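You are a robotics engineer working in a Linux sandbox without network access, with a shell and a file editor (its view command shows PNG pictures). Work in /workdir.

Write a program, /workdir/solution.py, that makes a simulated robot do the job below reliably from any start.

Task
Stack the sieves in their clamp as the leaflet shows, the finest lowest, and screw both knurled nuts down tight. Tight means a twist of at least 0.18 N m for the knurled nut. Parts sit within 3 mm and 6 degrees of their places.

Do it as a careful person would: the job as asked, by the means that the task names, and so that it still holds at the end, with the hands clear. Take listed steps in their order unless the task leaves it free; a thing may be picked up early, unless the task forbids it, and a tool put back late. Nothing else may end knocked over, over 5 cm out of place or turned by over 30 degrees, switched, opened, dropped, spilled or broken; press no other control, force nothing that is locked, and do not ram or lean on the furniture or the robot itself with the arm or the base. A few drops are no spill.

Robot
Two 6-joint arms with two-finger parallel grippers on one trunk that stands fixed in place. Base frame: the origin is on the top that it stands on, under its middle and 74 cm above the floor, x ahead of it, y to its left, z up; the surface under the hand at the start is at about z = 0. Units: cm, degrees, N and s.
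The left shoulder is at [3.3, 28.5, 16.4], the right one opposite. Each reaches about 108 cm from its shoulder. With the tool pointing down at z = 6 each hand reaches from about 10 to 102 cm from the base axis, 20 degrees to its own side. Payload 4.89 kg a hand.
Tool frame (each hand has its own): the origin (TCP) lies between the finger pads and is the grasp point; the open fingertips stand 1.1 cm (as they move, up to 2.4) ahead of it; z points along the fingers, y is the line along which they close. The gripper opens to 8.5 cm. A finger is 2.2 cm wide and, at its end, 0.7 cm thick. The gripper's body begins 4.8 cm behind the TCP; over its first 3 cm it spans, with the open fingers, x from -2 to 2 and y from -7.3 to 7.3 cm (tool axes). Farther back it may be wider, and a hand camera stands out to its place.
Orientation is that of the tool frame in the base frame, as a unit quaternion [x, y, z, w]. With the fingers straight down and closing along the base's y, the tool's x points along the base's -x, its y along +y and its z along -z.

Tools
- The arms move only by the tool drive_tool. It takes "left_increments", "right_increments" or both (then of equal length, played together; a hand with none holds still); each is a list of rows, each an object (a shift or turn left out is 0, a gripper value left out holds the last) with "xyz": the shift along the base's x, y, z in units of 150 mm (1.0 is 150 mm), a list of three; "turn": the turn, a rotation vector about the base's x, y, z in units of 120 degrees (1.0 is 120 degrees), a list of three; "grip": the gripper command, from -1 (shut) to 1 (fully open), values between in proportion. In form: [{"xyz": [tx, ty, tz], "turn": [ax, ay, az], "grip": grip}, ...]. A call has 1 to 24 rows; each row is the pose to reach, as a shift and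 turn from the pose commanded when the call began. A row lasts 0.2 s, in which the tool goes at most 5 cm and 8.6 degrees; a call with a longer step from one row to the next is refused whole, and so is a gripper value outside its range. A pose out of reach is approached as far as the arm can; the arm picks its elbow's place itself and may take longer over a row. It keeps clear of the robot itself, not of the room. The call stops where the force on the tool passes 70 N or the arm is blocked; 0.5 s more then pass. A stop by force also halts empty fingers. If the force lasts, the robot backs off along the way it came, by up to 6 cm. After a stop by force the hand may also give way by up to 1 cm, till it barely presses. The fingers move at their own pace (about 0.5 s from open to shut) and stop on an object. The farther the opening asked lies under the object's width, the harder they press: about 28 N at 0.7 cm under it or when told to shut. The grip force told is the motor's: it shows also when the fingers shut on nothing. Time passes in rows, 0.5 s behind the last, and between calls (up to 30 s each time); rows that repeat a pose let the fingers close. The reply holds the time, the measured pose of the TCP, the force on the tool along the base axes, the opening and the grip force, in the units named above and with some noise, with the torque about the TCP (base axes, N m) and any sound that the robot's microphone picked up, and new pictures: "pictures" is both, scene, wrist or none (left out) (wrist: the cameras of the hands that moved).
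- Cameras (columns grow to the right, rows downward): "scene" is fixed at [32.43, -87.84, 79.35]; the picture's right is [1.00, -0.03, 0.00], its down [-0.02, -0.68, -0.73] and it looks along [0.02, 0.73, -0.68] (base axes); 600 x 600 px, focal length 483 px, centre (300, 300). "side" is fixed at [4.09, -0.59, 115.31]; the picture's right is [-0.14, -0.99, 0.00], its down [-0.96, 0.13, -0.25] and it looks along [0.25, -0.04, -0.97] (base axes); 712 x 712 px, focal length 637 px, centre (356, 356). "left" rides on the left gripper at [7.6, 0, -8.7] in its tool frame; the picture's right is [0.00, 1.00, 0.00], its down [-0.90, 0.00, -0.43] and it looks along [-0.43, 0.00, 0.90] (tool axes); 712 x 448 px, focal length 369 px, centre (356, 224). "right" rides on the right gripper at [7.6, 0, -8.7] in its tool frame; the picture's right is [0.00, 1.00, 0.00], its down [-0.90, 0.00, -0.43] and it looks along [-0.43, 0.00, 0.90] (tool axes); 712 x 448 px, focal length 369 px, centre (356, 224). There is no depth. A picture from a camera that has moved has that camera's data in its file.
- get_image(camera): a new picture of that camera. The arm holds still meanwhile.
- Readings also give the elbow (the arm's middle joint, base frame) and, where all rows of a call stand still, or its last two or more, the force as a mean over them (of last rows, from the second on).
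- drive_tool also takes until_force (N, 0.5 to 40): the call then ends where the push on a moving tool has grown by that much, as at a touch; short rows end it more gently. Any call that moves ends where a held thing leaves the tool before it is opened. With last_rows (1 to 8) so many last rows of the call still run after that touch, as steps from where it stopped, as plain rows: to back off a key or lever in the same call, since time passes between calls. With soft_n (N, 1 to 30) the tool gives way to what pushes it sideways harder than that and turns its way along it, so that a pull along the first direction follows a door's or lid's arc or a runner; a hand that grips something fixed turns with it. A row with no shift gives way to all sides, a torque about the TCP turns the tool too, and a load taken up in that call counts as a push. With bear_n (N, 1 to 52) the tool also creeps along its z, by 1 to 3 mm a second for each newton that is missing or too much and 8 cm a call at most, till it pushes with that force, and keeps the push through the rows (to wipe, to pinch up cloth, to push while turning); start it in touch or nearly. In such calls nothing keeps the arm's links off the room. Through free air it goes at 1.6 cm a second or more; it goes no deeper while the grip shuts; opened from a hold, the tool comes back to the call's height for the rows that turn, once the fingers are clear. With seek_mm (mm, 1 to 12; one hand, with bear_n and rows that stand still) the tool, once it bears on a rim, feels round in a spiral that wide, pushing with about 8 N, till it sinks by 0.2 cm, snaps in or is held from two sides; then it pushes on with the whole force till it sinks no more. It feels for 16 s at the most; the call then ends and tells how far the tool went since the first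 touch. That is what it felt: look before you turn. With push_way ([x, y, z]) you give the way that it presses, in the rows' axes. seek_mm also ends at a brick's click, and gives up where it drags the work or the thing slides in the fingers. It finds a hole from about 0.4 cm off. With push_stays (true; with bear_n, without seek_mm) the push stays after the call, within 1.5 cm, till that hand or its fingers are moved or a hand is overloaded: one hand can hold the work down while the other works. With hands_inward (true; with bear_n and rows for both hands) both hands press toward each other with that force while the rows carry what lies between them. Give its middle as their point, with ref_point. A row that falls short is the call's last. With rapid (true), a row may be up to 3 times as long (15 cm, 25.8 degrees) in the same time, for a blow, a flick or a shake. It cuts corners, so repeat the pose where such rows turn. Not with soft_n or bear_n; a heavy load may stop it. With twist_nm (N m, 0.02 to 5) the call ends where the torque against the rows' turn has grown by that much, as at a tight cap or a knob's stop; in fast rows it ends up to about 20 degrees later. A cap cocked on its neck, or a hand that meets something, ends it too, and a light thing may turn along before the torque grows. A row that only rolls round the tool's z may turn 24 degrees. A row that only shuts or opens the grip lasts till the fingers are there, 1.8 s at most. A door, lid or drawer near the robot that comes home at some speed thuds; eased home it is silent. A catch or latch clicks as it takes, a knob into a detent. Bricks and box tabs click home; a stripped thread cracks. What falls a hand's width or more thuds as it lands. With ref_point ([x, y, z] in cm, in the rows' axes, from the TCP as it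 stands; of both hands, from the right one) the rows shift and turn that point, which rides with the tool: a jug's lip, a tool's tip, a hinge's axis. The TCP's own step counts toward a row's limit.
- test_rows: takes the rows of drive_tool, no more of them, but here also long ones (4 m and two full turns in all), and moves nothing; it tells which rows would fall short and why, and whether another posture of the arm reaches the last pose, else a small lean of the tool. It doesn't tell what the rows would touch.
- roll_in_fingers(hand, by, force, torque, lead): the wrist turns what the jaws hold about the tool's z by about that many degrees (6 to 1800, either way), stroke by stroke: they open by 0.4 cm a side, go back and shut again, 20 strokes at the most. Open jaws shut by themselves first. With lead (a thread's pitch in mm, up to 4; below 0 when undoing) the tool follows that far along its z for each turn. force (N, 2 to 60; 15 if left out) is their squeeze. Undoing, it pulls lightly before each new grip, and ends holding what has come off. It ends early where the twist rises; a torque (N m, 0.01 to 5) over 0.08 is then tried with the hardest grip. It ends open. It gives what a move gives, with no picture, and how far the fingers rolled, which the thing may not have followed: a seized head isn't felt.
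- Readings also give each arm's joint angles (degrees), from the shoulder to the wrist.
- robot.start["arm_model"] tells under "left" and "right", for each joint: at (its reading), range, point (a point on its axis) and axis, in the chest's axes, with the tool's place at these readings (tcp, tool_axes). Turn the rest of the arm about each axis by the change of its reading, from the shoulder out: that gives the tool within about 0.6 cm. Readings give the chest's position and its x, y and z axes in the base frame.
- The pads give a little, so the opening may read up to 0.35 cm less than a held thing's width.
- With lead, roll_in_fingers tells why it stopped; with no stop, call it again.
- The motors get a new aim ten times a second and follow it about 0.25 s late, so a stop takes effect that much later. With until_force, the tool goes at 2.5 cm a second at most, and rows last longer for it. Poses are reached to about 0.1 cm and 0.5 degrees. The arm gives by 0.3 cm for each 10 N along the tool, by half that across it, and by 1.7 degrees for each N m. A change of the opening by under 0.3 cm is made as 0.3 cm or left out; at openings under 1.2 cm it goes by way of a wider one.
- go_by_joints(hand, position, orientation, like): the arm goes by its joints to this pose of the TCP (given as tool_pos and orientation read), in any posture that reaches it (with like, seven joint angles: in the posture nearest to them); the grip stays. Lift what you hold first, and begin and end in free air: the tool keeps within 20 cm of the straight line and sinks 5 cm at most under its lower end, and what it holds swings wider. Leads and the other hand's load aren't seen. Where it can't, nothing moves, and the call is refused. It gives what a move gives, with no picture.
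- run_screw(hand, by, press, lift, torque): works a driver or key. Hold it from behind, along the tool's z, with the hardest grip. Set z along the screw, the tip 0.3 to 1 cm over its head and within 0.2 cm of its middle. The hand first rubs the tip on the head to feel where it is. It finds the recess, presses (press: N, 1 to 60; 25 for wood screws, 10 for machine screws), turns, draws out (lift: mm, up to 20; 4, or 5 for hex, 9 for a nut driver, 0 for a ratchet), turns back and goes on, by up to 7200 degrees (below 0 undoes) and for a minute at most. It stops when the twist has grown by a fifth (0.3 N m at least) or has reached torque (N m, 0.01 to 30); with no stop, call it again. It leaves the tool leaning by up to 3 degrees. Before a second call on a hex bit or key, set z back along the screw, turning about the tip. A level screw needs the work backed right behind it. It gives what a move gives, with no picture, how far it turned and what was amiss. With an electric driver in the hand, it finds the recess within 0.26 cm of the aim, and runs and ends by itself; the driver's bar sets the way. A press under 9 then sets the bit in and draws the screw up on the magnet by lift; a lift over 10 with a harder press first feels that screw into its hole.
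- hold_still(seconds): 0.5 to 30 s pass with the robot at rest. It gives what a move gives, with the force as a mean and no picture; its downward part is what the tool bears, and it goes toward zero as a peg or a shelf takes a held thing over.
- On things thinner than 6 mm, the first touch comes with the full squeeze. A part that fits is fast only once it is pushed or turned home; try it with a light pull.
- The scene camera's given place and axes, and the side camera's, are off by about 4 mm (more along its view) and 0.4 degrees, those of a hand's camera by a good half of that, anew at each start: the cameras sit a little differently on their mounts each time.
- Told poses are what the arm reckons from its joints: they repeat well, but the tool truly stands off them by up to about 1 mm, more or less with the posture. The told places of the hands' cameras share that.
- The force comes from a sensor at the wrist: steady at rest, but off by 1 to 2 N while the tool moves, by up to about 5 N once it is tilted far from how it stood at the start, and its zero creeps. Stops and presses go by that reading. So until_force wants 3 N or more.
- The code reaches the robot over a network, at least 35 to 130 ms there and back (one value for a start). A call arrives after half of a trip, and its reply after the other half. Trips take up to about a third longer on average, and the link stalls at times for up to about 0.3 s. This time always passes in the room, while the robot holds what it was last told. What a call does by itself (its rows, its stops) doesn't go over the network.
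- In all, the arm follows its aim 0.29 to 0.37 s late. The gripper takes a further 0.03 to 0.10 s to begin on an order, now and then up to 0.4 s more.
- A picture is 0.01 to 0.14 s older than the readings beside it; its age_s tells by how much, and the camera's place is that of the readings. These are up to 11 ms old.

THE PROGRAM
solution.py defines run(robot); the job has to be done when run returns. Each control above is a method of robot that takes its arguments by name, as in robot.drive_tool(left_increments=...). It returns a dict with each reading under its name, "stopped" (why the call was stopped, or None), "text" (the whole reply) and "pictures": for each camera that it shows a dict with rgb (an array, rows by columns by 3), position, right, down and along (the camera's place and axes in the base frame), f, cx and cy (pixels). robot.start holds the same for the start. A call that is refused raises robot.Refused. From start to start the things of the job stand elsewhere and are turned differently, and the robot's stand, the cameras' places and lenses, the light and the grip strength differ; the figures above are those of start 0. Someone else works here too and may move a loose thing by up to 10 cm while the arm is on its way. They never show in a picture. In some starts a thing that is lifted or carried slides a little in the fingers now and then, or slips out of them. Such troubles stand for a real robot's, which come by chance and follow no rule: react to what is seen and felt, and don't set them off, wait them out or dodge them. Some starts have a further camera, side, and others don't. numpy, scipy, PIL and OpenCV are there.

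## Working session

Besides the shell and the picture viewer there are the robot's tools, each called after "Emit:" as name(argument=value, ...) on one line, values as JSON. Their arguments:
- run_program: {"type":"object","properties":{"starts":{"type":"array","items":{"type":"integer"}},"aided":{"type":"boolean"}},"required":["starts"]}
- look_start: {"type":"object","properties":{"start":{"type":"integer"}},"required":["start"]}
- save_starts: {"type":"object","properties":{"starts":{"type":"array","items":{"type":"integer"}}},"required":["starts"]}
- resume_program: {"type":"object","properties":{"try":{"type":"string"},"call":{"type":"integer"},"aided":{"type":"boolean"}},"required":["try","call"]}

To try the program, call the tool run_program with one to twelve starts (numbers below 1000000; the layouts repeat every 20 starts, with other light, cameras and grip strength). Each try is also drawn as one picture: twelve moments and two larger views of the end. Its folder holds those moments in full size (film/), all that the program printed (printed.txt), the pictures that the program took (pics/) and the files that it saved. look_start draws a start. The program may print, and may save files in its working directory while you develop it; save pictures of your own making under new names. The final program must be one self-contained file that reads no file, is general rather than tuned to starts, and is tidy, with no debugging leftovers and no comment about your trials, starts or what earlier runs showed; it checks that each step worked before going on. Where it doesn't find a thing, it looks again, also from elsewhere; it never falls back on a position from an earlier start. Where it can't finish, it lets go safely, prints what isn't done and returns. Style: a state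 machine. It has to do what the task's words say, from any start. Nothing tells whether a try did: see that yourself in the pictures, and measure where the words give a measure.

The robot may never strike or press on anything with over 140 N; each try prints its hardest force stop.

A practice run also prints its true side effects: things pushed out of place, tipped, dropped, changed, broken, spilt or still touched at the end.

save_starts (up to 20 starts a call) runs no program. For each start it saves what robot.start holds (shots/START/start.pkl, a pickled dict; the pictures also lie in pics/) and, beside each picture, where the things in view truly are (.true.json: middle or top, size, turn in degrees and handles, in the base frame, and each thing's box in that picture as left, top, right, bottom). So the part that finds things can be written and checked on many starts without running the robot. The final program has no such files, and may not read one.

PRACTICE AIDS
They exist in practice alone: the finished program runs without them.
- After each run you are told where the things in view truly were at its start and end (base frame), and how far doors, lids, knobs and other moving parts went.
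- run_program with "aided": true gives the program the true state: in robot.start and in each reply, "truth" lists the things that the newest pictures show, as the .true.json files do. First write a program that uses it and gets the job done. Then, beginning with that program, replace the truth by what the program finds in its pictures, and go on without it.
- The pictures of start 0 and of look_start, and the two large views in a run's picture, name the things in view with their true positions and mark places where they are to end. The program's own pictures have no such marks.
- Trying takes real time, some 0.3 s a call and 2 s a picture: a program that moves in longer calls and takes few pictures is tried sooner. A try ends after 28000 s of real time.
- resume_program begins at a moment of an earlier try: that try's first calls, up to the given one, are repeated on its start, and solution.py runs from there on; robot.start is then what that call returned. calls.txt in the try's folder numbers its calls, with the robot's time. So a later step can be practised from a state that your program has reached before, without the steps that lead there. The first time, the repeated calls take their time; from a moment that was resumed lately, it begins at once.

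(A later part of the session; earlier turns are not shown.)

```bash
cd /workdir; sed -n 420,490p src/h_job.py; cat src/g_plan.py
```

```text
            return self.set_aside
        if move.taken and move.place is not None and norm((here[:3] - self.scene.seat(kind, move.place))[:2]) < 5:
            return self.revisit
        if move.taken:
            move.taken, move.part.origin = False, here[:3]
            return partial(self.seek, move.part)
        return self.approach

    def raise_clamp(self):
        """Stand a fallen clamp up again, once a close look agrees with the plan."""
        scene, self.move = self.scene, None
        arm, swing = self.planner.swing(self.arms.values())
        self.park(arm.other)
        view = self.travel(arm, raised(swing[0], HOVER), POST_OPENING, True, swing[::5])
        scene.update(view, scene.clamp.origin, 16)
        if scene.refit_clamp(view) > 0.3 or scene.in_the_way():
            return self.approach
        touched = arm.feel([swing[0]], 0.4)
        arm.grip(0.4)
        if not touched and abs(arm.reading("grip_width") - 2 * POST) < 0.3:
            arm.feel(swing[1:], 0.8, 25.0)
        arm.grip(POST_OPENING)
        arm.follow([backed(arm.pose())])
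        scene.clamp, scene.fallen = None, False
        return self.wake

    def revisit(self):
        """Bring the empty hand back over the place where the part left it."""
        move, kind = self.move, self.move.part.kind
        hand = pick_poses(Part(kind, self.scene.seat(kind, move.place)), np.array([move.heading]), 0)[0]
        self.travel(move.arm, raised(hand, CLEAR - hand[2]), SHAPES[kind].opening)
        move.arm.feel([raised(hand, 3.5)], 0.5, 5.0)
        return self.inspect

    def regrasp(self):
        """Take up a part that lies amiss; a nut that resists a light pull is on the thread and is screwed on."""
        move, arm, part = self.move, self.move.arm, self.move.part
        pick = pick_poses(part, np.array([move.heading]), 0)[0]
        arm.follow([raised(arm.pose(), max(pick[2] + 2.5 - arm.pose()[2], 0)), raised(pick, 2.5)])
        arm.feel([pick], 0.25)
        view = arm.grip(part.shape.width - 1.0, look=True)
        part.angle = pick[3] if part.kind == "bar" else None
        arm.load = hold_from(part, arm.pose())
        arm.load.offset[1], arm.load.found = 0.0, 1.0
        self.check_hold(view)
        if arm.feel([raised(arm.pose(), 1.0)], 0.1, 5.0) and part.kind == "nut":
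            return self.screw
        arm.rise(CLEAR)
        return self.set_aside

    # states: the end

    def finish(self):
        for arm in self.arms.values():
            self.park(arm)
        print("done: the sieves are stacked and both nuts are tight")

    def give_up(self):
        """Put down what is held and take the hands out of the way, as far as that works."""
        steps = [self.set_aside] * bool(self.move and self.move.arm.holds())
        for step in steps + [partial(self.park, arm) for arm in self.arms.values()]:
            with suppress(Setback):
                step()


def run(robot):
    Job(robot).run()
# ---------------------------------------------------------------- choosing a move

HOVER = 5.0  # over the grasp
ENTRY = 26.6  # a part's underside as it passes over the studs
GRASP_MARGIN = 0.35
POST_OPENING = 4.0
DRAG, MOST_DRAGS = 6.0, 4
OPEN_TABLE = (38, -22)  # of the right arm
PARKING = ((46, -55), (52, -52), (54, -46), (54, -40))  # of the right arm; the later ones swing its shoulder less


@dataclass
class Move:
    """One arm takes a part, to a place in the clamp or, without one, to a better spot on the table."""
    arm: Arm
    part: Part
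    pick: np.ndarray
    place: float = None
    heading: float = None
    cost: float = 0.0
    drawn_to: np.ndarray = None  # where the shut fingers end, if they only drag the part
    taken: bool = False  # the part is off the table and not yet known to be in its place
    fitted: bool = False  # the hand has felt it go home


def pick_poses(part, headings, tilt):
    """The hand's poses for a grasp; the pads take a tumbled part by its middle, as far as what it lies on lets them."""
    shape, lean = part.shape, np.sin(np.radians(tilt))
    tips = part.origin + 0.9 * lean * unit(headings) + (shape.pinch + 0.85 * abs(lean)) * UP
    poses = np.column_stack([tips, headings, np.full(len(headings), float(tilt))])
    along = tool_axes(poses)[..., 2]
    if part.tumbled:
        poses[:, :3] = part.origin + shape.waist * part.up + 0.7 * along
        poses[:, 2] = np.maximum(poses[:, 2], part.origin[2] - depth_below(shape, part.up) + 0.3 + 1.1 * abs(lean))
    poses[:, :3] -= tip_lead(shape.width) * along
    return poses


def hold_from(part, pick):
    tool, angle = tool_axes(pick), part.angle
    return Hold(part, (part.origin - pick[:3]) @ tool, tool.T @ part.axes(pick[3]), None if angle is None else angle - pick[3])


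def eyes(poses):
    return poses[..., :3] + tool_axes(poses) @ NOMINAL.place


class Planner:
    def __init__(self, scene):
        self.scene = scene
        self.ruled_out = []  # pairs of arm and pose to which there was no way
        self.blocked = []  # and those on the way to which it ran into something

    def parked(self, arm):
        """The first parking place in which the arm is well clear of the clamp."""
        poses = np.array([pose((x, y * MIRROR[arm.side], 37), 0) for x, y in PARKING])
        room = prism_gap(arm_chain(arm.side, poses)[1], self.scene.for_travel(arm))
        return poses[np.minimum(room, 1.5).argmax()]

    def room(self, arm, poses, tool, prisms, margin=GRASP_MARGIN):
        """The room to spare at each pose; a little more where the hand already is, so that a plan does not waver."""
        def like(p, axes):
            return (norm((poses - p)[:, :axes]) < 1.5) & (abs(wrap(poses[:, 3] - p[3])) < 18) & (abs(poses[:, 4] - p[4]) < 5)

        room = clearance(arm.side, poses, tool, prisms, arm.other.body(self.parked(arm.other)), margin) + 0.15 * like(arm.pose(), 2)
        for p in (p for who, p in self.ruled_out + self.blocked if who is arm):
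            room[like(p, 3)] = -1
        return room

    def table_cost(self, arm, part, poses, shut=False):
        """The cost of going down to each pose on the table and up again; infinite where there is no room."""
        scene, hand = self.scene, hand_balls(0 if shut else part.shape.opening)
        prisms = scene.fixtures(arm) + scene.on_table(part)
        room = np.minimum(self.room(arm, poses, hand, prisms), self.room(arm, raised(poses, 2.5), hand, prisms))
        above = self.room(arm, raised(poses, HOVER), hand, scene.for_travel(arm), 0.3)
        return np.where(np.minimum(room, above) > 0, 1.5 - np.minimum(room, 1.5), np.inf) + self.roll_cost(arm, poses)

    def clamp_cost(self, arm, hold, x, headings):
        """The cost of setting a held part in its place with each heading."""
        scene, kind = self.scene, hold.part.kind
        poses = np.array([hold.hand_pose(scene.seat(kind, x), heading) for heading in headings])
        prisms = scene.fixtures(arm) + (scene.posts() if kind in STACK else [])
        room = np.minimum.reduce([self.room(arm, raised(poses, dz), hand_balls(SHAPES[kind].opening), prisms)
                                  for dz in np.linspace(0, ENTRY - SEATS[kind], 3)])
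        cost = np.where(room > 0, 2 * (1.3 - np.minimum(room, 1.3)), np.inf)
        return cost + self.roll_cost(arm, poses) * (8 if kind == "nut" else 1)

    @staticmethod
    def roll_cost(arm, poses):
        return np.nan_to_num(arm_chain(arm.side, poses)[0][:, 5] / 180) ** 2

    def pick_cost(self, arm, part, poses):
        here = arm.pose()
        cost = self.table_cost(arm, part, poses) + norm(poses[:, :2] - self.parked(arm)[:2]) / 40
        cost += abs(wrap(poses[:, 3] - here[3])) / (60 if norm(here[:2] - part.origin[:2]) < 4 else 400)
        if part.kind in SIEVES:
            askew = abs(wrap(poses[:, 3] + 180 - part.likely_angle()))
            cost += np.clip(askew - 50, 0, 30) / (4 if part.angle is None else 40)
        return cost

    def place_headings(self, kind):
        return self.scene.clamp.angle + (np.array([0.0, 180]) if kind == "bar" else COMPASS)

    def direct(self, arm, part, x):
        """The best way for an arm to take a part straight to a place in the clamp."""
        headings = self.place_headings(part.kind)
        if part.kind in SIEVES:
            grips = headings + part.likely_angle() - self.scene.front()
        else:
            grips = headings - headings[0] + (part.angle or 0.0)
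        picks = pick_poses(part, grips, 0)
        cost = self.pick_cost(arm, part, picks)[:, None] + self.clamp_cost(arm, hold_from(part, picks[0]), x, headings)
        if part.kind in SIEVES:
            cost[~np.eye(len(cost), dtype=bool)] = np.inf
        i, j = np.unravel_index(cost.argmin(), cost.shape)
        return Move(arm, part, picks[i], x, headings[j], cost[i, j] + norm(self.scene.seat("bar", x)[:2] - self.parked(arm)[:2]) / 40)

    def awkward(self, arm, part, tilt):
        """The best way for an arm to pick a part up at all, so that it can be set down about level."""
        picks = pick_poses(part, part.headings(), tilt)
        level = wrap(tilt + part.pitch(picks[:, 3]))
        cost = self.table_cost(arm, part, picks) + abs(tilt) / 25 + norm(picks[:, :2] - self.parked(arm)[:2]) / 40
        cost += abs(level - np.clip(level, -55, 35)) / 8
        here = arm.pose()
        if norm(here[:2] - part.origin[:2]) < 4:
            cost += (abs(wrap(picks[:, 3] - here[3])) + abs(tilt - here[4])) / 40
        return Move(arm, part, picks[cost.argmin()], cost=cost.min())

    def drag(self, arm, part, tilt, share):
        """The best way for an arm to draw a part into the open, by shut fingertips this share of its radius off its middle."""
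        scene, ways = self.scene, DRAG * unit(COMPASS)
        balls = part.balls() + np.linspace(0, np.pad(ways, ((0, 0), (0, 1))), 5)[:, :, None]
        gaps = np.minimum(prism_gap(balls, scene.fixtures(arm) + scene.on_table(part)), 3).sum(0)
        way = ways[np.argmax(gaps - norm((part.origin + ways)[:, :2] - (OPEN_TABLE[0], 0)) / 4)]
        tips = part.origin + part.up * part.shape.height / 2 + way / DRAG * share * part.shape.radius
        touches = np.array([backed(pose(tips, heading, tilt), tip_lead(0)) for heading in COMPASS])
        shift = pose(way, 0)
        cost = sum(self.table_cost(arm, part, touches + s * shift, shut=True) for s in (0, 0.5, 1)) / 3
        cost += abs(tilt) / 25 + 4 * share + norm(tips[:2] - self.parked(arm)[:2]) / 40
        return Move(arm, part, touches[cost.argmin()], cost=cost.min(), drawn_to=touches[cost.argmin()] + shift)

    def options(self, arms):
        """Groups of moves, the most useful first: to the clamp, to a better spot, with a neighbour out of the way, and by dragging."""
        scene, kind = self.scene, self.scene.to_do()[0]
        parts = scene.in_the_way()
        if not parts:
            parts = [part for part in scene.loose if part.kind == kind]
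            yield [self.direct(arm, part, x) for arm in arms for part in parts if not part.tumbled for x in scene.free_places(kind)]
        yield [self.awkward(arm, part, tilt) for arm in arms for part in parts for tilt in TILTS]
        neighbours = [other for other in scene.loose if not other.set_aside
                      and any(other is not part and prism_gap(other.balls(), [part.prism()]) < 3 for part in parts)]
        yield [self.awkward(arm, part, tilt) for arm in arms for part in neighbours for tilt in TILTS]
        yield [self.drag(arm, part, tilt, share) for arm in arms for part in parts if part.dragged < MOST_DRAGS
               for tilt in TILTS for share in (0, 0.4)]

    def next_move(self, arms):
        """The best move for the next step; None where no such part is known within reach."""
        possible = ([move for move in moves if np.isfinite(move.cost)] for moves in self.options(arms))
        return min(next(filter(None, possible), []), key=lambda move: move.cost, default=None)

    def spot(self, arm):
        """A spot in the open for the held part, and a heading that turns it as it is wanted in the clamp."""
        scene, hold = self.scene, arm.load
        part = hold.part
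        spots = np.array([(x, y, 0.0) for x in np.arange(26, 49, 2) for y in np.arange(-48, 49, 2)])
        size = BAR_HALF if part.kind == "bar" else part.shape.radius
        balls = np.pad(spots + UP / 2, ((0, 0), (0, 1)), constant_values=size)[:, None]
        free = np.minimum(prism_gap(balls, scene.on_table(part) + scene.standing() + scene.leaflet), prism_gap(balls, scene.posts()) + size - 9)
        home = (OPEN_TABLE[0], OPEN_TABLE[1] * MIRROR[arm.side] * (part.set_aside % 2 == 0))
        order = np.argsort(norm(spots[:, :2] - home) / 8 - np.minimum(free, 3.5))
        headings = arm.pose()[3] + COMPASS
        wanted = scene.clamp.angle if part.kind == "bar" else scene.front()
        for origin in spots[order][free[order] > 0.8][:12]:
            poses = np.array([hold.table_pose(origin, heading) for heading in headings])
            cost = self.table_cost(arm, part, poses)
            if hold.angle is None:
                cost += abs(wrap(headings - headings[0])) / 60
            else:
                cost += abs(wrap(headings + hold.angle - wanted, 180 if part.kind == "bar" else 360)) / 60
            if np.isfinite(cost.min()):
                return origin, headings[cost.argmin()]
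        raise Setback("no free spot is left on the table")

    def lookouts(self, arms, spot):
        """Arms and their poses from which a spot shows close by and past the clamp, the handiest first."""
        scene, lookouts = self.scene, []
        for arm, tilt in itertools.product(arms, (0, 25, -25)):
            poses = np.array([backed(pose(spot, heading, tilt), 11) for heading in COMPASS[::4]])
            sight = np.linspace(spot, eyes(poses), 12, axis=1)[:, 3:]
            free = prism_gap(np.pad(sight, ((0, 0), (0, 0), (0, 1)), constant_values=1.5), scene.standing()) > 0
            free &= self.room(arm, poses, hand_balls(OPEN), scene.for_travel(arm), 1.0) > 0
            cost = self.roll_cost(arm, poses) + abs(tilt) / 25 + norm(spot[:2] - self.parked(arm)[:2]) / 10
            lookouts += [(c, arm, p) for c, p in zip(cost[free], poses[free])]
        return [(arm, p) for _, arm, p in sorted(lookouts, key=lambda lookout: lookout[0])]

    def swing(self, arms):
        """An arm, and its poses as it raises a fallen clamp by one post, as one would a ladder."""
        scene, clamp, ways = self.scene, self.scene.clamp, []
        leans = np.concatenate([np.linspace(LYING, 90, 4), np.linspace(86, 0, 22)])
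        for arm, x, z, tilt in itertools.product(arms, (SPAN, -SPAN), (15, 13, 11), (50, 40, 60)):
            poses = np.array([pose(clamp.origin + clamp.axes @ (origin + axes @ [x, 0, z]), clamp.angle + 90, tilt - lean)
                              for lean, (origin, axes) in zip(leans, map(tipped, leans))])
            poses[:, :3] -= tool_axes(poses)[..., 2]
            prisms = scene.fixtures(arm) + [part.prism() for part in scene.loose]
            room = self.room(arm, np.vstack([raised(poses[0], HOVER), poses, backed(poses[-1])]), hand_balls(POST_OPENING), prisms)
            ways.append((min(room.min(), 1.5) + z / 20 - abs(tilt - 50) / 100 if room.min() > 0 else -np.inf, arm, poses))
        merit, arm, poses = max(ways, key=lambda way: way[0])
        if merit == -np.inf:
            raise Stuck("the clamp lies on its side, out of the hands' reach")
        return arm, poses
```

```bash
cd /workdir; cat src/d_find.py src/e_arm.py
```

```text
# ---------------------------------------------------------------- finding things

HUES = {"red": 27, "orange": 52, "nut": 74, "yellow": 82, "green": 173, "teal": -136, "blue": -104, "purple": -73}
GREY_HUE = -105  # of bare metal, against the table's colour
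STUFF = {**{kind: kind for kind in HUES}, "pan": "grey", "lid": "grey", "washer": "dark"}
POSTURES = [leaned(level_axes(angle), 0, lean)  # in which a fallen part may lie
            for lean, count in ((0, 1), (25, 6), (55, 8), (90, 10), (125, 6), (155, 5), (180, 1))
            for angle in np.arange(count) * 360 / count]
FLOORS = np.array([0, BASE_TOP])  # and what it may lie on: the table or the clamp's base
BENCH = (np.array([-4.0, -72.0]), np.array([59.0, 60.0]))  # where loose parts can lie
LABEL_HALF, LABEL_SPAN = 28, (1.15, 2.0)  # degrees round the wall, heights on it
LEAFLET_HALF, LEAFLET_DEPTH = 21.0, 19.3
CELL = 0.2


def layer(view, name):
    """How much each pixel is of a colour, is bare metal, is dark metal, or is bright."""
    if name == "light":
        return np.log(view.balanced.mean(-1) + 0.05)
    if name == "dark":
        return np.clip((-0.45 - layer(view, "light")) / 0.3, 0, 1) * layer(view, "grey")
    hue = HUES.get(name, GREY_HUE)
    along, aside = (view.tint @ unit(np.float32(angle))[:2] for angle in (hue, hue + 90))
    if name == "grey":
        return np.clip((along - 0.015) / 0.025, 0, 1) * (norm(view.tint) < 0.12)
    least = 0.11 if name in ("blue", "purple", "teal") else 0.06
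    return np.clip((along - least) / 0.05, 0, 1) * np.clip(3 - abs(aside) / (0.085 * abs(along) + 0.003), 0, 1)


class Plan:
    """A view laid flat on a patch of the table, for averaging its layers over rings round each place."""

    def __init__(self, view, low, high):
        self.view = view
        x, y = np.meshgrid(*(np.arange(a - 4.4, b + 4.4, CELL) for a, b in zip(low, high)), indexing="ij")
        self.places = np.dstack([x, y, 0 * x])
        self.inside = (x >= low[0]) & (x <= high[0]) & (y >= low[1]) & (y <= high[1])
        self.levels, self.layers = {}, {}

    def mean(self, name, z, inner, outer):
        if name not in self.layers:
            self.layers[name] = layer(self.view, name).astype(np.float32)
        if z not in self.levels:
            self.levels[z] = self.view.project(self.places + z * UP).astype(np.float32)
        shown = cv2.remap(self.view.open_to_view, self.levels[z], None, cv2.INTER_NEAREST)
        values = cv2.remap(self.layers[name], self.levels[z], None, cv2.INTER_LINEAR) * shown
        steps = np.arange(-round(outer / CELL), round(outer / CELL) + 1) * CELL
        radius = np.hypot(steps, steps[:, None])
        ring = ((radius >= inner) & (radius <= outer)).astype(np.float32)
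        total, share = (cv2.filter2D(image, -1, ring / ring.sum()) for image in (values, shown))
        return np.where(share > 0.5, total / np.maximum(share, 0.5), np.nan)

    def likeness(self, kind):
        """From 0 to 1, how much each place looks like this kind of thing."""
        mean = self.mean
        if kind in SIEVES:
            tests = [mean(kind, 2.6, 2.45, 2.75), 1.5 * (1 - mean(kind, 2.6, 3.4, 4.2))]
        elif kind == "nut":
            tests = [mean(kind, 1.6, 0.6, 1.3), 1.6 - 2 * mean(kind, 1.6, 2.0, 2.7)]
        elif kind == "washer":
            tests = [(mean("light", 1.0, 1.7, 2.2) - mean("light", 1.0, 0.5, 1.0)) / 0.8, 1.5 * (1 - mean("grey", 1.0, 1.7, 2.5))]
        elif kind == "lid":
            tests = [(mean("light", 1.0, 1.8, 2.6) - mean("light", 2.6, 0, 0.9)) / 0.6, mean("grey", 1.0, 1.5, 2.6),
                     1.5 * (1 - mean("grey", 1.0, 3.5, 4.3))]
        elif kind == "pan":
            tests = [mean("grey", 2.6, 0, 2.0), mean("grey", 2.6, 2.2, 2.7), 1.5 * (1 - mean("grey", 2.6, 3.4, 4.2)),
                     2 + (mean("light", 2.6, 0, 0.9) - mean("light", 2.6, 1.8, 2.7)) / 0.35]
        elif kind == "hole":
            tests = [(mean("light", 1.4, 0.7, 1.1) - mean("light", 1.4, 0, 0.3)) / 0.9, mean("grey", 1.4, 0.7, 1.1)]
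        else:
            ring = mean("light", 2.6, 2.55, 3.0)
            tests = [(mean("light", 1.6, 0.5, 1.8) - ring) / 0.8, (mean("light", 1.6, 3.7, 4.4) - ring) / 0.8,
                     1.5 * mean("grey", 1.6, 3.7, 4.4)]
        return np.clip(np.nan_to_num(np.minimum.reduce(tests)), 0, 1) * self.inside + 0.01 * np.nan_to_num(tests[0])

    def peaks(self, score, least, apart, count):
        peaks = []
        while len(peaks) < count and score.max() > least:
            row, column = np.unravel_index(score.argmax(), score.shape)
            peaks.append((self.places[row, column], min(score.max(), 1.0)))
            cv2.circle(score, (int(column), int(row)), int(apart / CELL), 0, -1)
        return peaks

    def seeds(self, kind, count):
        """The likeliest places, well apart, each with its likeness."""
        return self.peaks(self.likeness(kind), 0.42, 4.5 if kind in STACK else 2.3, count)

    def heaps(self, kind):
        """The places with a patch of this kind's colour and about its size, whatever its shape."""
        radius, z = SHAPES[kind].radius, SHAPES[kind].height / 2
        score = self.mean(STUFF[kind], z, 0, 1.05 * radius) - self.mean(STUFF[kind], z, 1.25 * radius, 1.55 * radius)
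        return [place for place, _ in self.peaks(np.nan_to_num(score) * self.inside, 0.2, 2 * radius, 12)]


def fallen_seeds(view, count):
    """The likeliest places and angles of a fallen clamp: two grey strips with bare table beside them."""
    grey, posts = layer(view, "grey").astype(np.float32) * view.open_to_view, fallen_posts(np.linspace(7, 19, 5))
    places = np.dstack(np.meshgrid(*map(np.arange, *BENCH, (0.8, 0.8)), [0])).reshape(-1, 1, 3)
    seeds = []
    for angle in np.arange(0.0, 360, 4):
        on, left, right = (sample(grey, view.project(places + (posts + [x, 0, 0]) @ level_axes(angle).T)).mean(1)
                           for x in (0, 1.8, -1.8))
        score = on - np.maximum(left, right)
        seeds.append((places[score.argmax(), 0], angle, score.max()))
    return sorted((seed for seed in seeds if seed[2] > 0.5), key=lambda seed: -seed[2])[:count]


def fit_on_table(view, shape, origin, angle, reach, turns=(0.0,)):
    origin, axes = best_shift(view, shape, origin, level_axes(angle), grid(reach, 0.15 if reach < 1.3 else 0.25), turns)
    return refine(view, shape, origin, axes, (0.5, 0.5, 0, 0, 0, 3 * (len(turns) > 1)), (3, 2, 1.5))


def sightings(view, plan, kind):
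    """Things of this kind standing on the table in a view, as pairs of fit and merit."""
    if kind == "bar":
        holes = plan.seeds("hole", 14)
        tries = [(fit_on_table(view, bar_outline, (a + b) / 2, bearing(b - a), 0.3, (-1, 0, 1)), min(p, q))
                 for (a, p), (b, q) in itertools.combinations(holes, 2) if abs(norm(a - b) - 2 * SPAN) < 0.6]
    elif kind == "clamp":
        rings = [(fit_on_table(view, ring_outline, seed, 0.0, 0.6), like) for seed, like in plan.seeds("ring", 2)]
        tries = [(fit_on_table(view, clamp_outline, ring.origin, 0.0, 0.1, np.arange(0, 180, 1.5)), like)
                 for ring, like in rings if ring.found > 0.5]
    elif kind == "fallen":
        tries = [(fit_on_table(view, fallen_outline, seed, angle, 3.5, (-2, -1, 0, 1, 2)), like)
                 for seed, angle, like in fallen_seeds(view, 2)]
    else:
        tries = [(fit_on_table(view, OUTLINES[kind], seed, 0.0, 1.8 if kind in STACK else 0.9), like)
                 for seed, like in plan.seeds(kind, 2 if kind in SIEVES else 4)]
    return [(fit, like * fit.found * fit.in_view) for fit, like in tries if fit.found > 0.42 and fit.in_view > 0.5]


def surroundings(view, middle, radius):
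    """1 in the part of the picture round a place."""
    return view.open_to_view - view.hiding(middle + radius * unit(np.arange(0.0, 360, 15)) @ view.axes.T)


def overlap(view, kind, fit, stuff):
    """How well a round part's silhouette and the patch of its colour cover each other."""
    def hull(radius, *heights):
        return fit.origin + np.vstack([radius * unit(np.arange(0.0, 360, 15)) + z * UP for z in heights]) @ fit.axes.T

    shape = SHAPES[kind]
    body = view.open_to_view - view.hiding(*(hull(*wall) for wall in shape.walls))
    if kind in SIEVES and dot(view.eye - fit.origin, fit.axes[:, 2]) > shape.height:
        body *= np.maximum(*(view.hiding(hull(BORE, z)) for z in shape.walls[-1][1:]))
    patch = stuff * surroundings(view, fit.origin + fit.axes[:, 2] * shape.height / 2, 1.5 * shape.radius)
    return (body * stuff).sum() / (np.maximum(body, patch).sum() + 1)


def posture_fits(view, kind, spot, stuff):
    """A round part near a spot, fitted from each posture in which it may lie."""
    shape = SHAPES[kind]
    outline, spread = partial(tumbled_outline, shape.walls), (0.15 * shape.radius,) * 3 + (10, 10, 0)
    reaches = shape.radius * view.f / norm(view.eye - spot) * np.array([0.14, 0.1, 0.07, 0.05])
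    heaps = Plan(view, spot[:2] - 2 - shape.radius, spot[:2] + 2 + shape.radius).heaps(kind)
    for heap in sorted(heaps, key=lambda heap: norm(heap - spot))[:1]:
        pixel = view.project(heap + shape.height / 2 * UP)
        for _ in range(3):
            patch = cv2.moments(stuff * surroundings(view, view.on_level(pixel, shape.radius), 1.25 * shape.radius))
            pixel = np.array([patch["m10"], patch["m01"]]) / (patch["m00"] + 1e-6)
        for axes, floor in itertools.product(POSTURES, FLOORS):
            up = axes[:, 2]
            middle = view.on_level(pixel, floor + depth_below(shape, up) + up[2] * shape.height / 2)
            start = best_shift(view, outline, resting(shape, at_height(middle, floor), up), axes, shape.radius * grid(0.28, 0.07))
            fit = refine(view, outline, *start, spread, reaches)
            yield refine(view, outline, fit.origin, fit.axes, spread, (3, 2))


def posture(views, kind, spot):
    """How a round part lies near a spot: the fit on which two close views agree best, or None."""
    def merit(view, fit):
        fit = refine(view, outline, fit.origin, fit.axes, (0.05, 0.05, 0.05, 1, 1, 0), (2, 1.5))
        return (fit.found + overlap(view, kind, fit, stuff[view])) * min(fit.in_view + 0.3, 1) / 2

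    def agreed(fit, order, reaches):
        for reach, view in itertools.product(reaches, order):
            fit = refine(view, outline, fit.origin, fit.axes, (0.1, 0.1, 0.1, 3, 3, 0), (reach,))
        afloat = abs(fit.origin[2] - depth_below(shape, fit.axes[:, 2]) - FLOORS).min()
        return np.mean([merit(view, fit) for view in views]) - 0.25 * np.clip(afloat - 0.15, 0, 0.4), fit

    def nudged(fit, view, about_x, about_y):
        axes = leaned(fit.axes, about_x, about_y)
        origin = fit.origin + (fit.axes - axes)[:, 2] * shape.height / 2
        return Fit(*best_shift(view, outline, origin, axes, shape.radius * grid(0.15, 0.03) @ view.axes.T))

    shape, orders = SHAPES[kind], list(itertools.permutations(views, 2))
    outline, stuff = partial(tumbled_outline, shape.walls), {view: layer(view, STUFF[kind]).astype(np.float32) for view in views}
    rated = [agreed(fit, (second, first), (8, 6, 4, 3, 2)) for first, second in orders
             for fit in sorted(posture_fits(first, kind, spot, stuff[first]), key=partial(merit, first))[-12:]]
    for _ in range(2):
        rated += [agreed(nudged(fit, order[1], *turn), order, (4, 3, 2)) for _, fit in sorted(rated, key=lambda pair: -pair[0])[:2]
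                  for order in orders for turn in itertools.product((-10, 0, 10), repeat=2)]
    return max([(0.44, None), *rated], key=lambda pair: pair[0])[1]


def label_bearing(view, origin, axes):
    """Which way a sieve's label faces, about its own axis, or None where the view does not show it."""
    angles = np.arange(0.0, 360)
    wall = CUP.radius * unit(angles)[:, None] + np.linspace(*LABEL_SPAN, 7)[:, None] * UP
    pixels = view.project(origin + wall @ axes.T)
    sight = (view.eye - origin) @ axes - wall[:, 0]
    shown = (dot(sight, unit(angles)) > 0.14 * norm(sight)) & (sample(view.open_to_view, pixels).min(1) > 0.99)
    white = np.log(np.sort(sample(view.balanced, pixels).min(-1), 1)[:, 3:].mean(1) + 0.1)

    def mean(first, last):
        turns = [np.roll(np.where(shown, white, np.nan), -i) for i in range(first, last + 1)]
        return np.mean(turns, 0)

    rise = np.nan_to_num(np.minimum(mean(1, 2) - mean(-2, -1), 1.3 * (mean(1, 12) - mean(-8, -1))))
    fall = np.nan_to_num(np.minimum(mean(-2, -1) - mean(1, 2), 1.3 * (mean(-12, -1) - mean(1, 8))))
    sharp = np.nan_to_num(abs(mean(1, 1) - mean(-1, -1)))
    ends = np.roll(rise * (1 + sharp), LABEL_HALF) + np.roll(fall * (1 + sharp), -LABEL_HALF)
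    return angles[ends.argmax()] if ends.max() > 0.24 else None


def leaflet_prisms(views):
    """The leaflet, a sloping sheet behind the parts, as a flight of steps."""
    x, y = np.meshgrid(np.arange(34, 74, 0.5), np.arange(-70, 60, 0.5), indexing="ij")
    places, votes, shown = np.dstack([x, y, np.full_like(x, 0.5)]), 0, 0
    for view in views:
        pixels = view.project(places)
        mask = sample(view.open_to_view, pixels)
        votes = votes + mask * np.clip(norm(sample(cv2.blur(view.tint, (3, 3)), pixels)) / 0.008 - 2.4, -1, 1)
        shown = shown + mask
    paper = (votes / (shown + 0.3)).astype(np.float32)
    near = np.dstack(np.meshgrid(np.arange(-16, 16.1, 0.5), np.arange(-28, 28.1, 0.5), [0], indexing="ij"))
    best = (-np.inf, None, None)
    for angle in np.arange(-24.0, 25, 1.5):
        deep, wide = dot(near, unit(angle)), abs(dot(near, unit(angle + 90)))
        pattern = np.where((deep > 0) & (wide < LEAFLET_HALF), 1, -1) * (abs(deep) < 4) * (wide < LEAFLET_HALF + 4)
        score = cv2.filter2D(paper, -1, pattern.astype(np.float32), borderType=cv2.BORDER_CONSTANT)
        if score.max() > best[0]:
            best = (score.max(), places[np.unravel_index(score.argmax(), score.shape)], angle)
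    _, foot, angle = best
    steps = (0, 0.6, 1.2, 1.9, 2.6, 3.3, 4, 5, 6.5, 9, 12, 15.3)
    return [prism(foot + unit(angle) * (a + LEAFLET_DEPTH) / 2, 0.8 + 1.73 * b, 0, ((LEAFLET_DEPTH - a) / 2, LEAFLET_HALF + 0.7), angle)
            for a, b in zip(steps, steps[1:])]


# ---------------------------------------------------------------- moving one arm

ROWS = 22
TRAVEL_MARGIN = 1.5
TRAVEL_HEIGHTS = (14.0, 30.0, 36.0)
HUBS = ((42.0, -26.0), (38.0, -45.0), (44.0, -8.0))  # of the right arm


class Link:
    """The robot and its latest readings."""

    def __init__(self, robot):
        self.robot, self.readings = robot, robot.start

    def call(self, name, **arguments):
        try:
            reply = getattr(self.robot, name)(**arguments)
        except self.robot.Refused as why:
            raise Setback(f"{name} was refused: {why}") from None
        if "time_s" in reply:
            self.readings = reply
        return reply


class Arm:
    def __init__(self, link, side):
        self.link, self.side = link, side
        self.other = None
        self.load = None
        self.camera = NOMINAL

    def reading(self, name):
        return self.link.readings[f"{self.side}_{name}"]

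    def frame(self):
        return np.array(self.reading("tool_pos")), Rotation.from_quat(self.reading("orientation")).as_matrix()

    def pose(self):
        point, axes = self.frame()
        heading = bearing(axes[:, 1]) - 90
        return pose(point, heading, np.degrees(np.arctan2(dot(axes[:, 2], unit(heading)), -axes[2, 2])))

    def tool(self):
        """The hand and its load as balls."""
        balls = hand_balls(np.clip(self.reading("grip_width"), 0, OPEN))
        return balls if self.load is None else np.vstack([balls, self.load.balls()])

    def body(self, at=None):
        """The whole arm as balls in the base frame."""
        at = (self.pose() if at is None else at)[None]
        _, inner, outer = arm_chain(self.side, at)
        tool = self.tool()
        balls = np.concatenate([inner, outer, carried(tool[tool[:, 3] > 0.8], at)], 1)[0]
        return balls[np.isfinite(balls).all(1)]

    def rows(self, poses, opening=None):
        point, axes = self.frame()
        grip = {} if opening is None else {"grip": grip_value(opening)}
        turns = Rotation.from_matrix(tool_axes(poses) @ axes.T).as_rotvec(degrees=True)
        for before, turn in zip(turns, turns[1:]):
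            if norm(turn - before) > 180:
                turn *= 1 - 360 / norm(turn)
        return {f"{self.side}_increments": [{"xyz": ((p[:3] - point) / 15).tolist(), "turn": (turn / 120).tolist(), **grip}
                                            for p, turn in zip(poses, turns)]}

    def reaches(self, way, opening=None):
        """Whether the robot itself expects to get through these waypoints."""
        poses = sampled(unwound([self.pose(), *way]), 30, 60)
        return "fall short" not in self.link.call("test_rows", **self.rows(poses, opening))["text"]

    def play(self, poses, opening=None, pictures="none", **options):
        """Drive through the poses, a row each, until a call is stopped."""
        chunks = np.array_split(poses, -(-len(poses) // ROWS))
        for chunk in chunks:
            reply = self.link.call("drive_tool", **self.rows(chunk, opening), **options,
                                   pictures=pictures if chunk is chunks[-1] else "none")
            if reply["stopped"]:
                break
        return reply

    def follow(self, way, opening=None, look=False):
        """Go through free air along the waypoints; with look, return the view from the last one."""
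        for waypoints in (way, way[-1:]):
            way = unwound([self.pose(), *waypoints])
            poses = [p for a, b in zip(way, way[1:]) for p in (*sampled([a, b]), b)]
            reply = self.play(np.array(poses + poses[-1:] * look), opening, "wrist" if look else "none")
            if reply["stopped"]:
                trouble = Setback if "held thing" in reply["stopped"] else Bump
                raise trouble(f"the {self.side} arm was {reply['stopped']}")
            miss = near_heading(self.pose(), way[-1]) - way[-1]
            if norm(miss[:3]) < 0.5 and norm(miss[3:]) < 2.5:
                return self.view(reply) if look else None
        raise Setback(f"the {self.side} hand fell short of its pose")

    def rise(self, z, **options):
        """Go straight up to a height; a leaning hand goes only as high as the arm can take it."""
        here = self.pose()
        poses = sampled([here, raised(here, max(z - here[2], 0))], 2.0)
        if abs(here[4]) > 5:
            free = clearance(self.side, raised(poses, 1.0), self.tool(), WALL, self.other.body(), 0) > -2
            poses = [here, *poses[np.cumprod(free) > 0]]
        return self.follow(poses[-1:], **options)

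    def feel(self, way, stride, force=4.0):
        """Creep along the waypoints till the hand touches something; returns whether it did."""
        return bool(self.play(sampled(unwound([self.pose(), *way]), stride, 3.0), until_force=force)["stopped"])

    def bear(self, force):
        """Press down for a while, giving way to all sides."""
        self.link.call("drive_tool", **{f"{self.side}_increments": [{"xyz": [0, 0, 0]}] * ROWS}, bear_n=force, soft_n=1.0)

    def wipe(self, shift, force):
        """Press down and move sideways."""
        self.play(sampled([self.pose(), self.pose() + shift], 0.5), bear_n=force, push_way=[0, 0, -1], soft_n=2.5 * force)

    def stay(self, look, **row):
        reply = self.link.call("drive_tool", **{f"{self.side}_increments": [row] * 2}, pictures="wrist" if look else "none")
        return self.view(reply) if look else None

    def look(self):
        return self.stay(True, xyz=[0, 0, 0])

    def grip(self, opening, look=False):
        return self.stay(look, grip=grip_value(opening))

    def let_go(self):
        self.grip(self.load.part.shape.opening)
        self.load = None

    def holds(self):
        return self.load is not None and abs(self.reading("grip_width") - self.load.part.shape.width + 0.08) < 0.4

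    def view(self, reply):
        return View(reply["pictures"][self.side], self.camera, *self.frame(), self.reading("grip_width"))

    def route(self, goal, prisms, tool):
        """The shortest free way to a pose out of a few plain ones, or None."""
        start, other = self.pose(), self.other.body()
        ways = []
        for turn in (0, -360, 360):
            end = near_heading(goal, start) + [0, 0, 0, turn, 0]
            if abs(end[3] - start[3]) > 350:
                continue
            ways.append([start, end])
            for height in (max(start[2], end[2]), *TRAVEL_HEIGHTS):
                up, over = (raised(p, max(height - p[2], 0)) for p in (start, end))
                hubs = [[pose((x, y * MIRROR[self.side], max(up[2], over[2])), start[3] + share * (end[3] - start[3]))]
                        for (x, y), share in itertools.product(HUBS, (0.5, 0, 1))]
                outward = [[up]] + [[start, pose(up[:3], up[3])]] * int(abs(start[4]) > 5)
                inward = [[over, end]] + [[pose(over[:3], over[3]), end]] * int(abs(end[4]) > 5)
                ways += [a + b + c for a, b, c in itertools.product(outward, [[]] + hubs, inward)]
        for way in sorted(ways, key=lambda way: len(sampled([start] + way))):
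            poses = sampled(way)
            near_end = np.minimum(*(norm(poses[:, :2] - p[:2]) for p in (start, goal))) < 3
            rising = clearance(self.side, sampled([start, way[0]]), tool, FAR_AWAY, other, 0) > -2
            if rising.all() and (clearance(self.side, poses, tool, prisms, other, np.where(near_end, 0.1, TRAVEL_MARGIN)) > -0.1).all():
                legs = [(a, b) for a, b in zip([start] + way, way) if norm(b - a) > 1e-6]
                return [p for a, b in legs for p in [(a + b) / 2] * int(abs(b[3] - a[3]) > 170) + [b]] or [way[-1]]
        return None


def grip_value(opening):
    return float(np.clip(2 * opening / OPEN - 1, -1, 1))


def near_heading(p, other):
    """The same pose, its heading within half a turn of the other's."""
    return pose(p[:3], other[3] + wrap(p[3] - other[3]), p[4])


def unwound(way):
    """The waypoints, each reached from the one before by the shorter turn."""
    return list(itertools.accumulate(way, lambda before, p: near_heading(p, before)))
```

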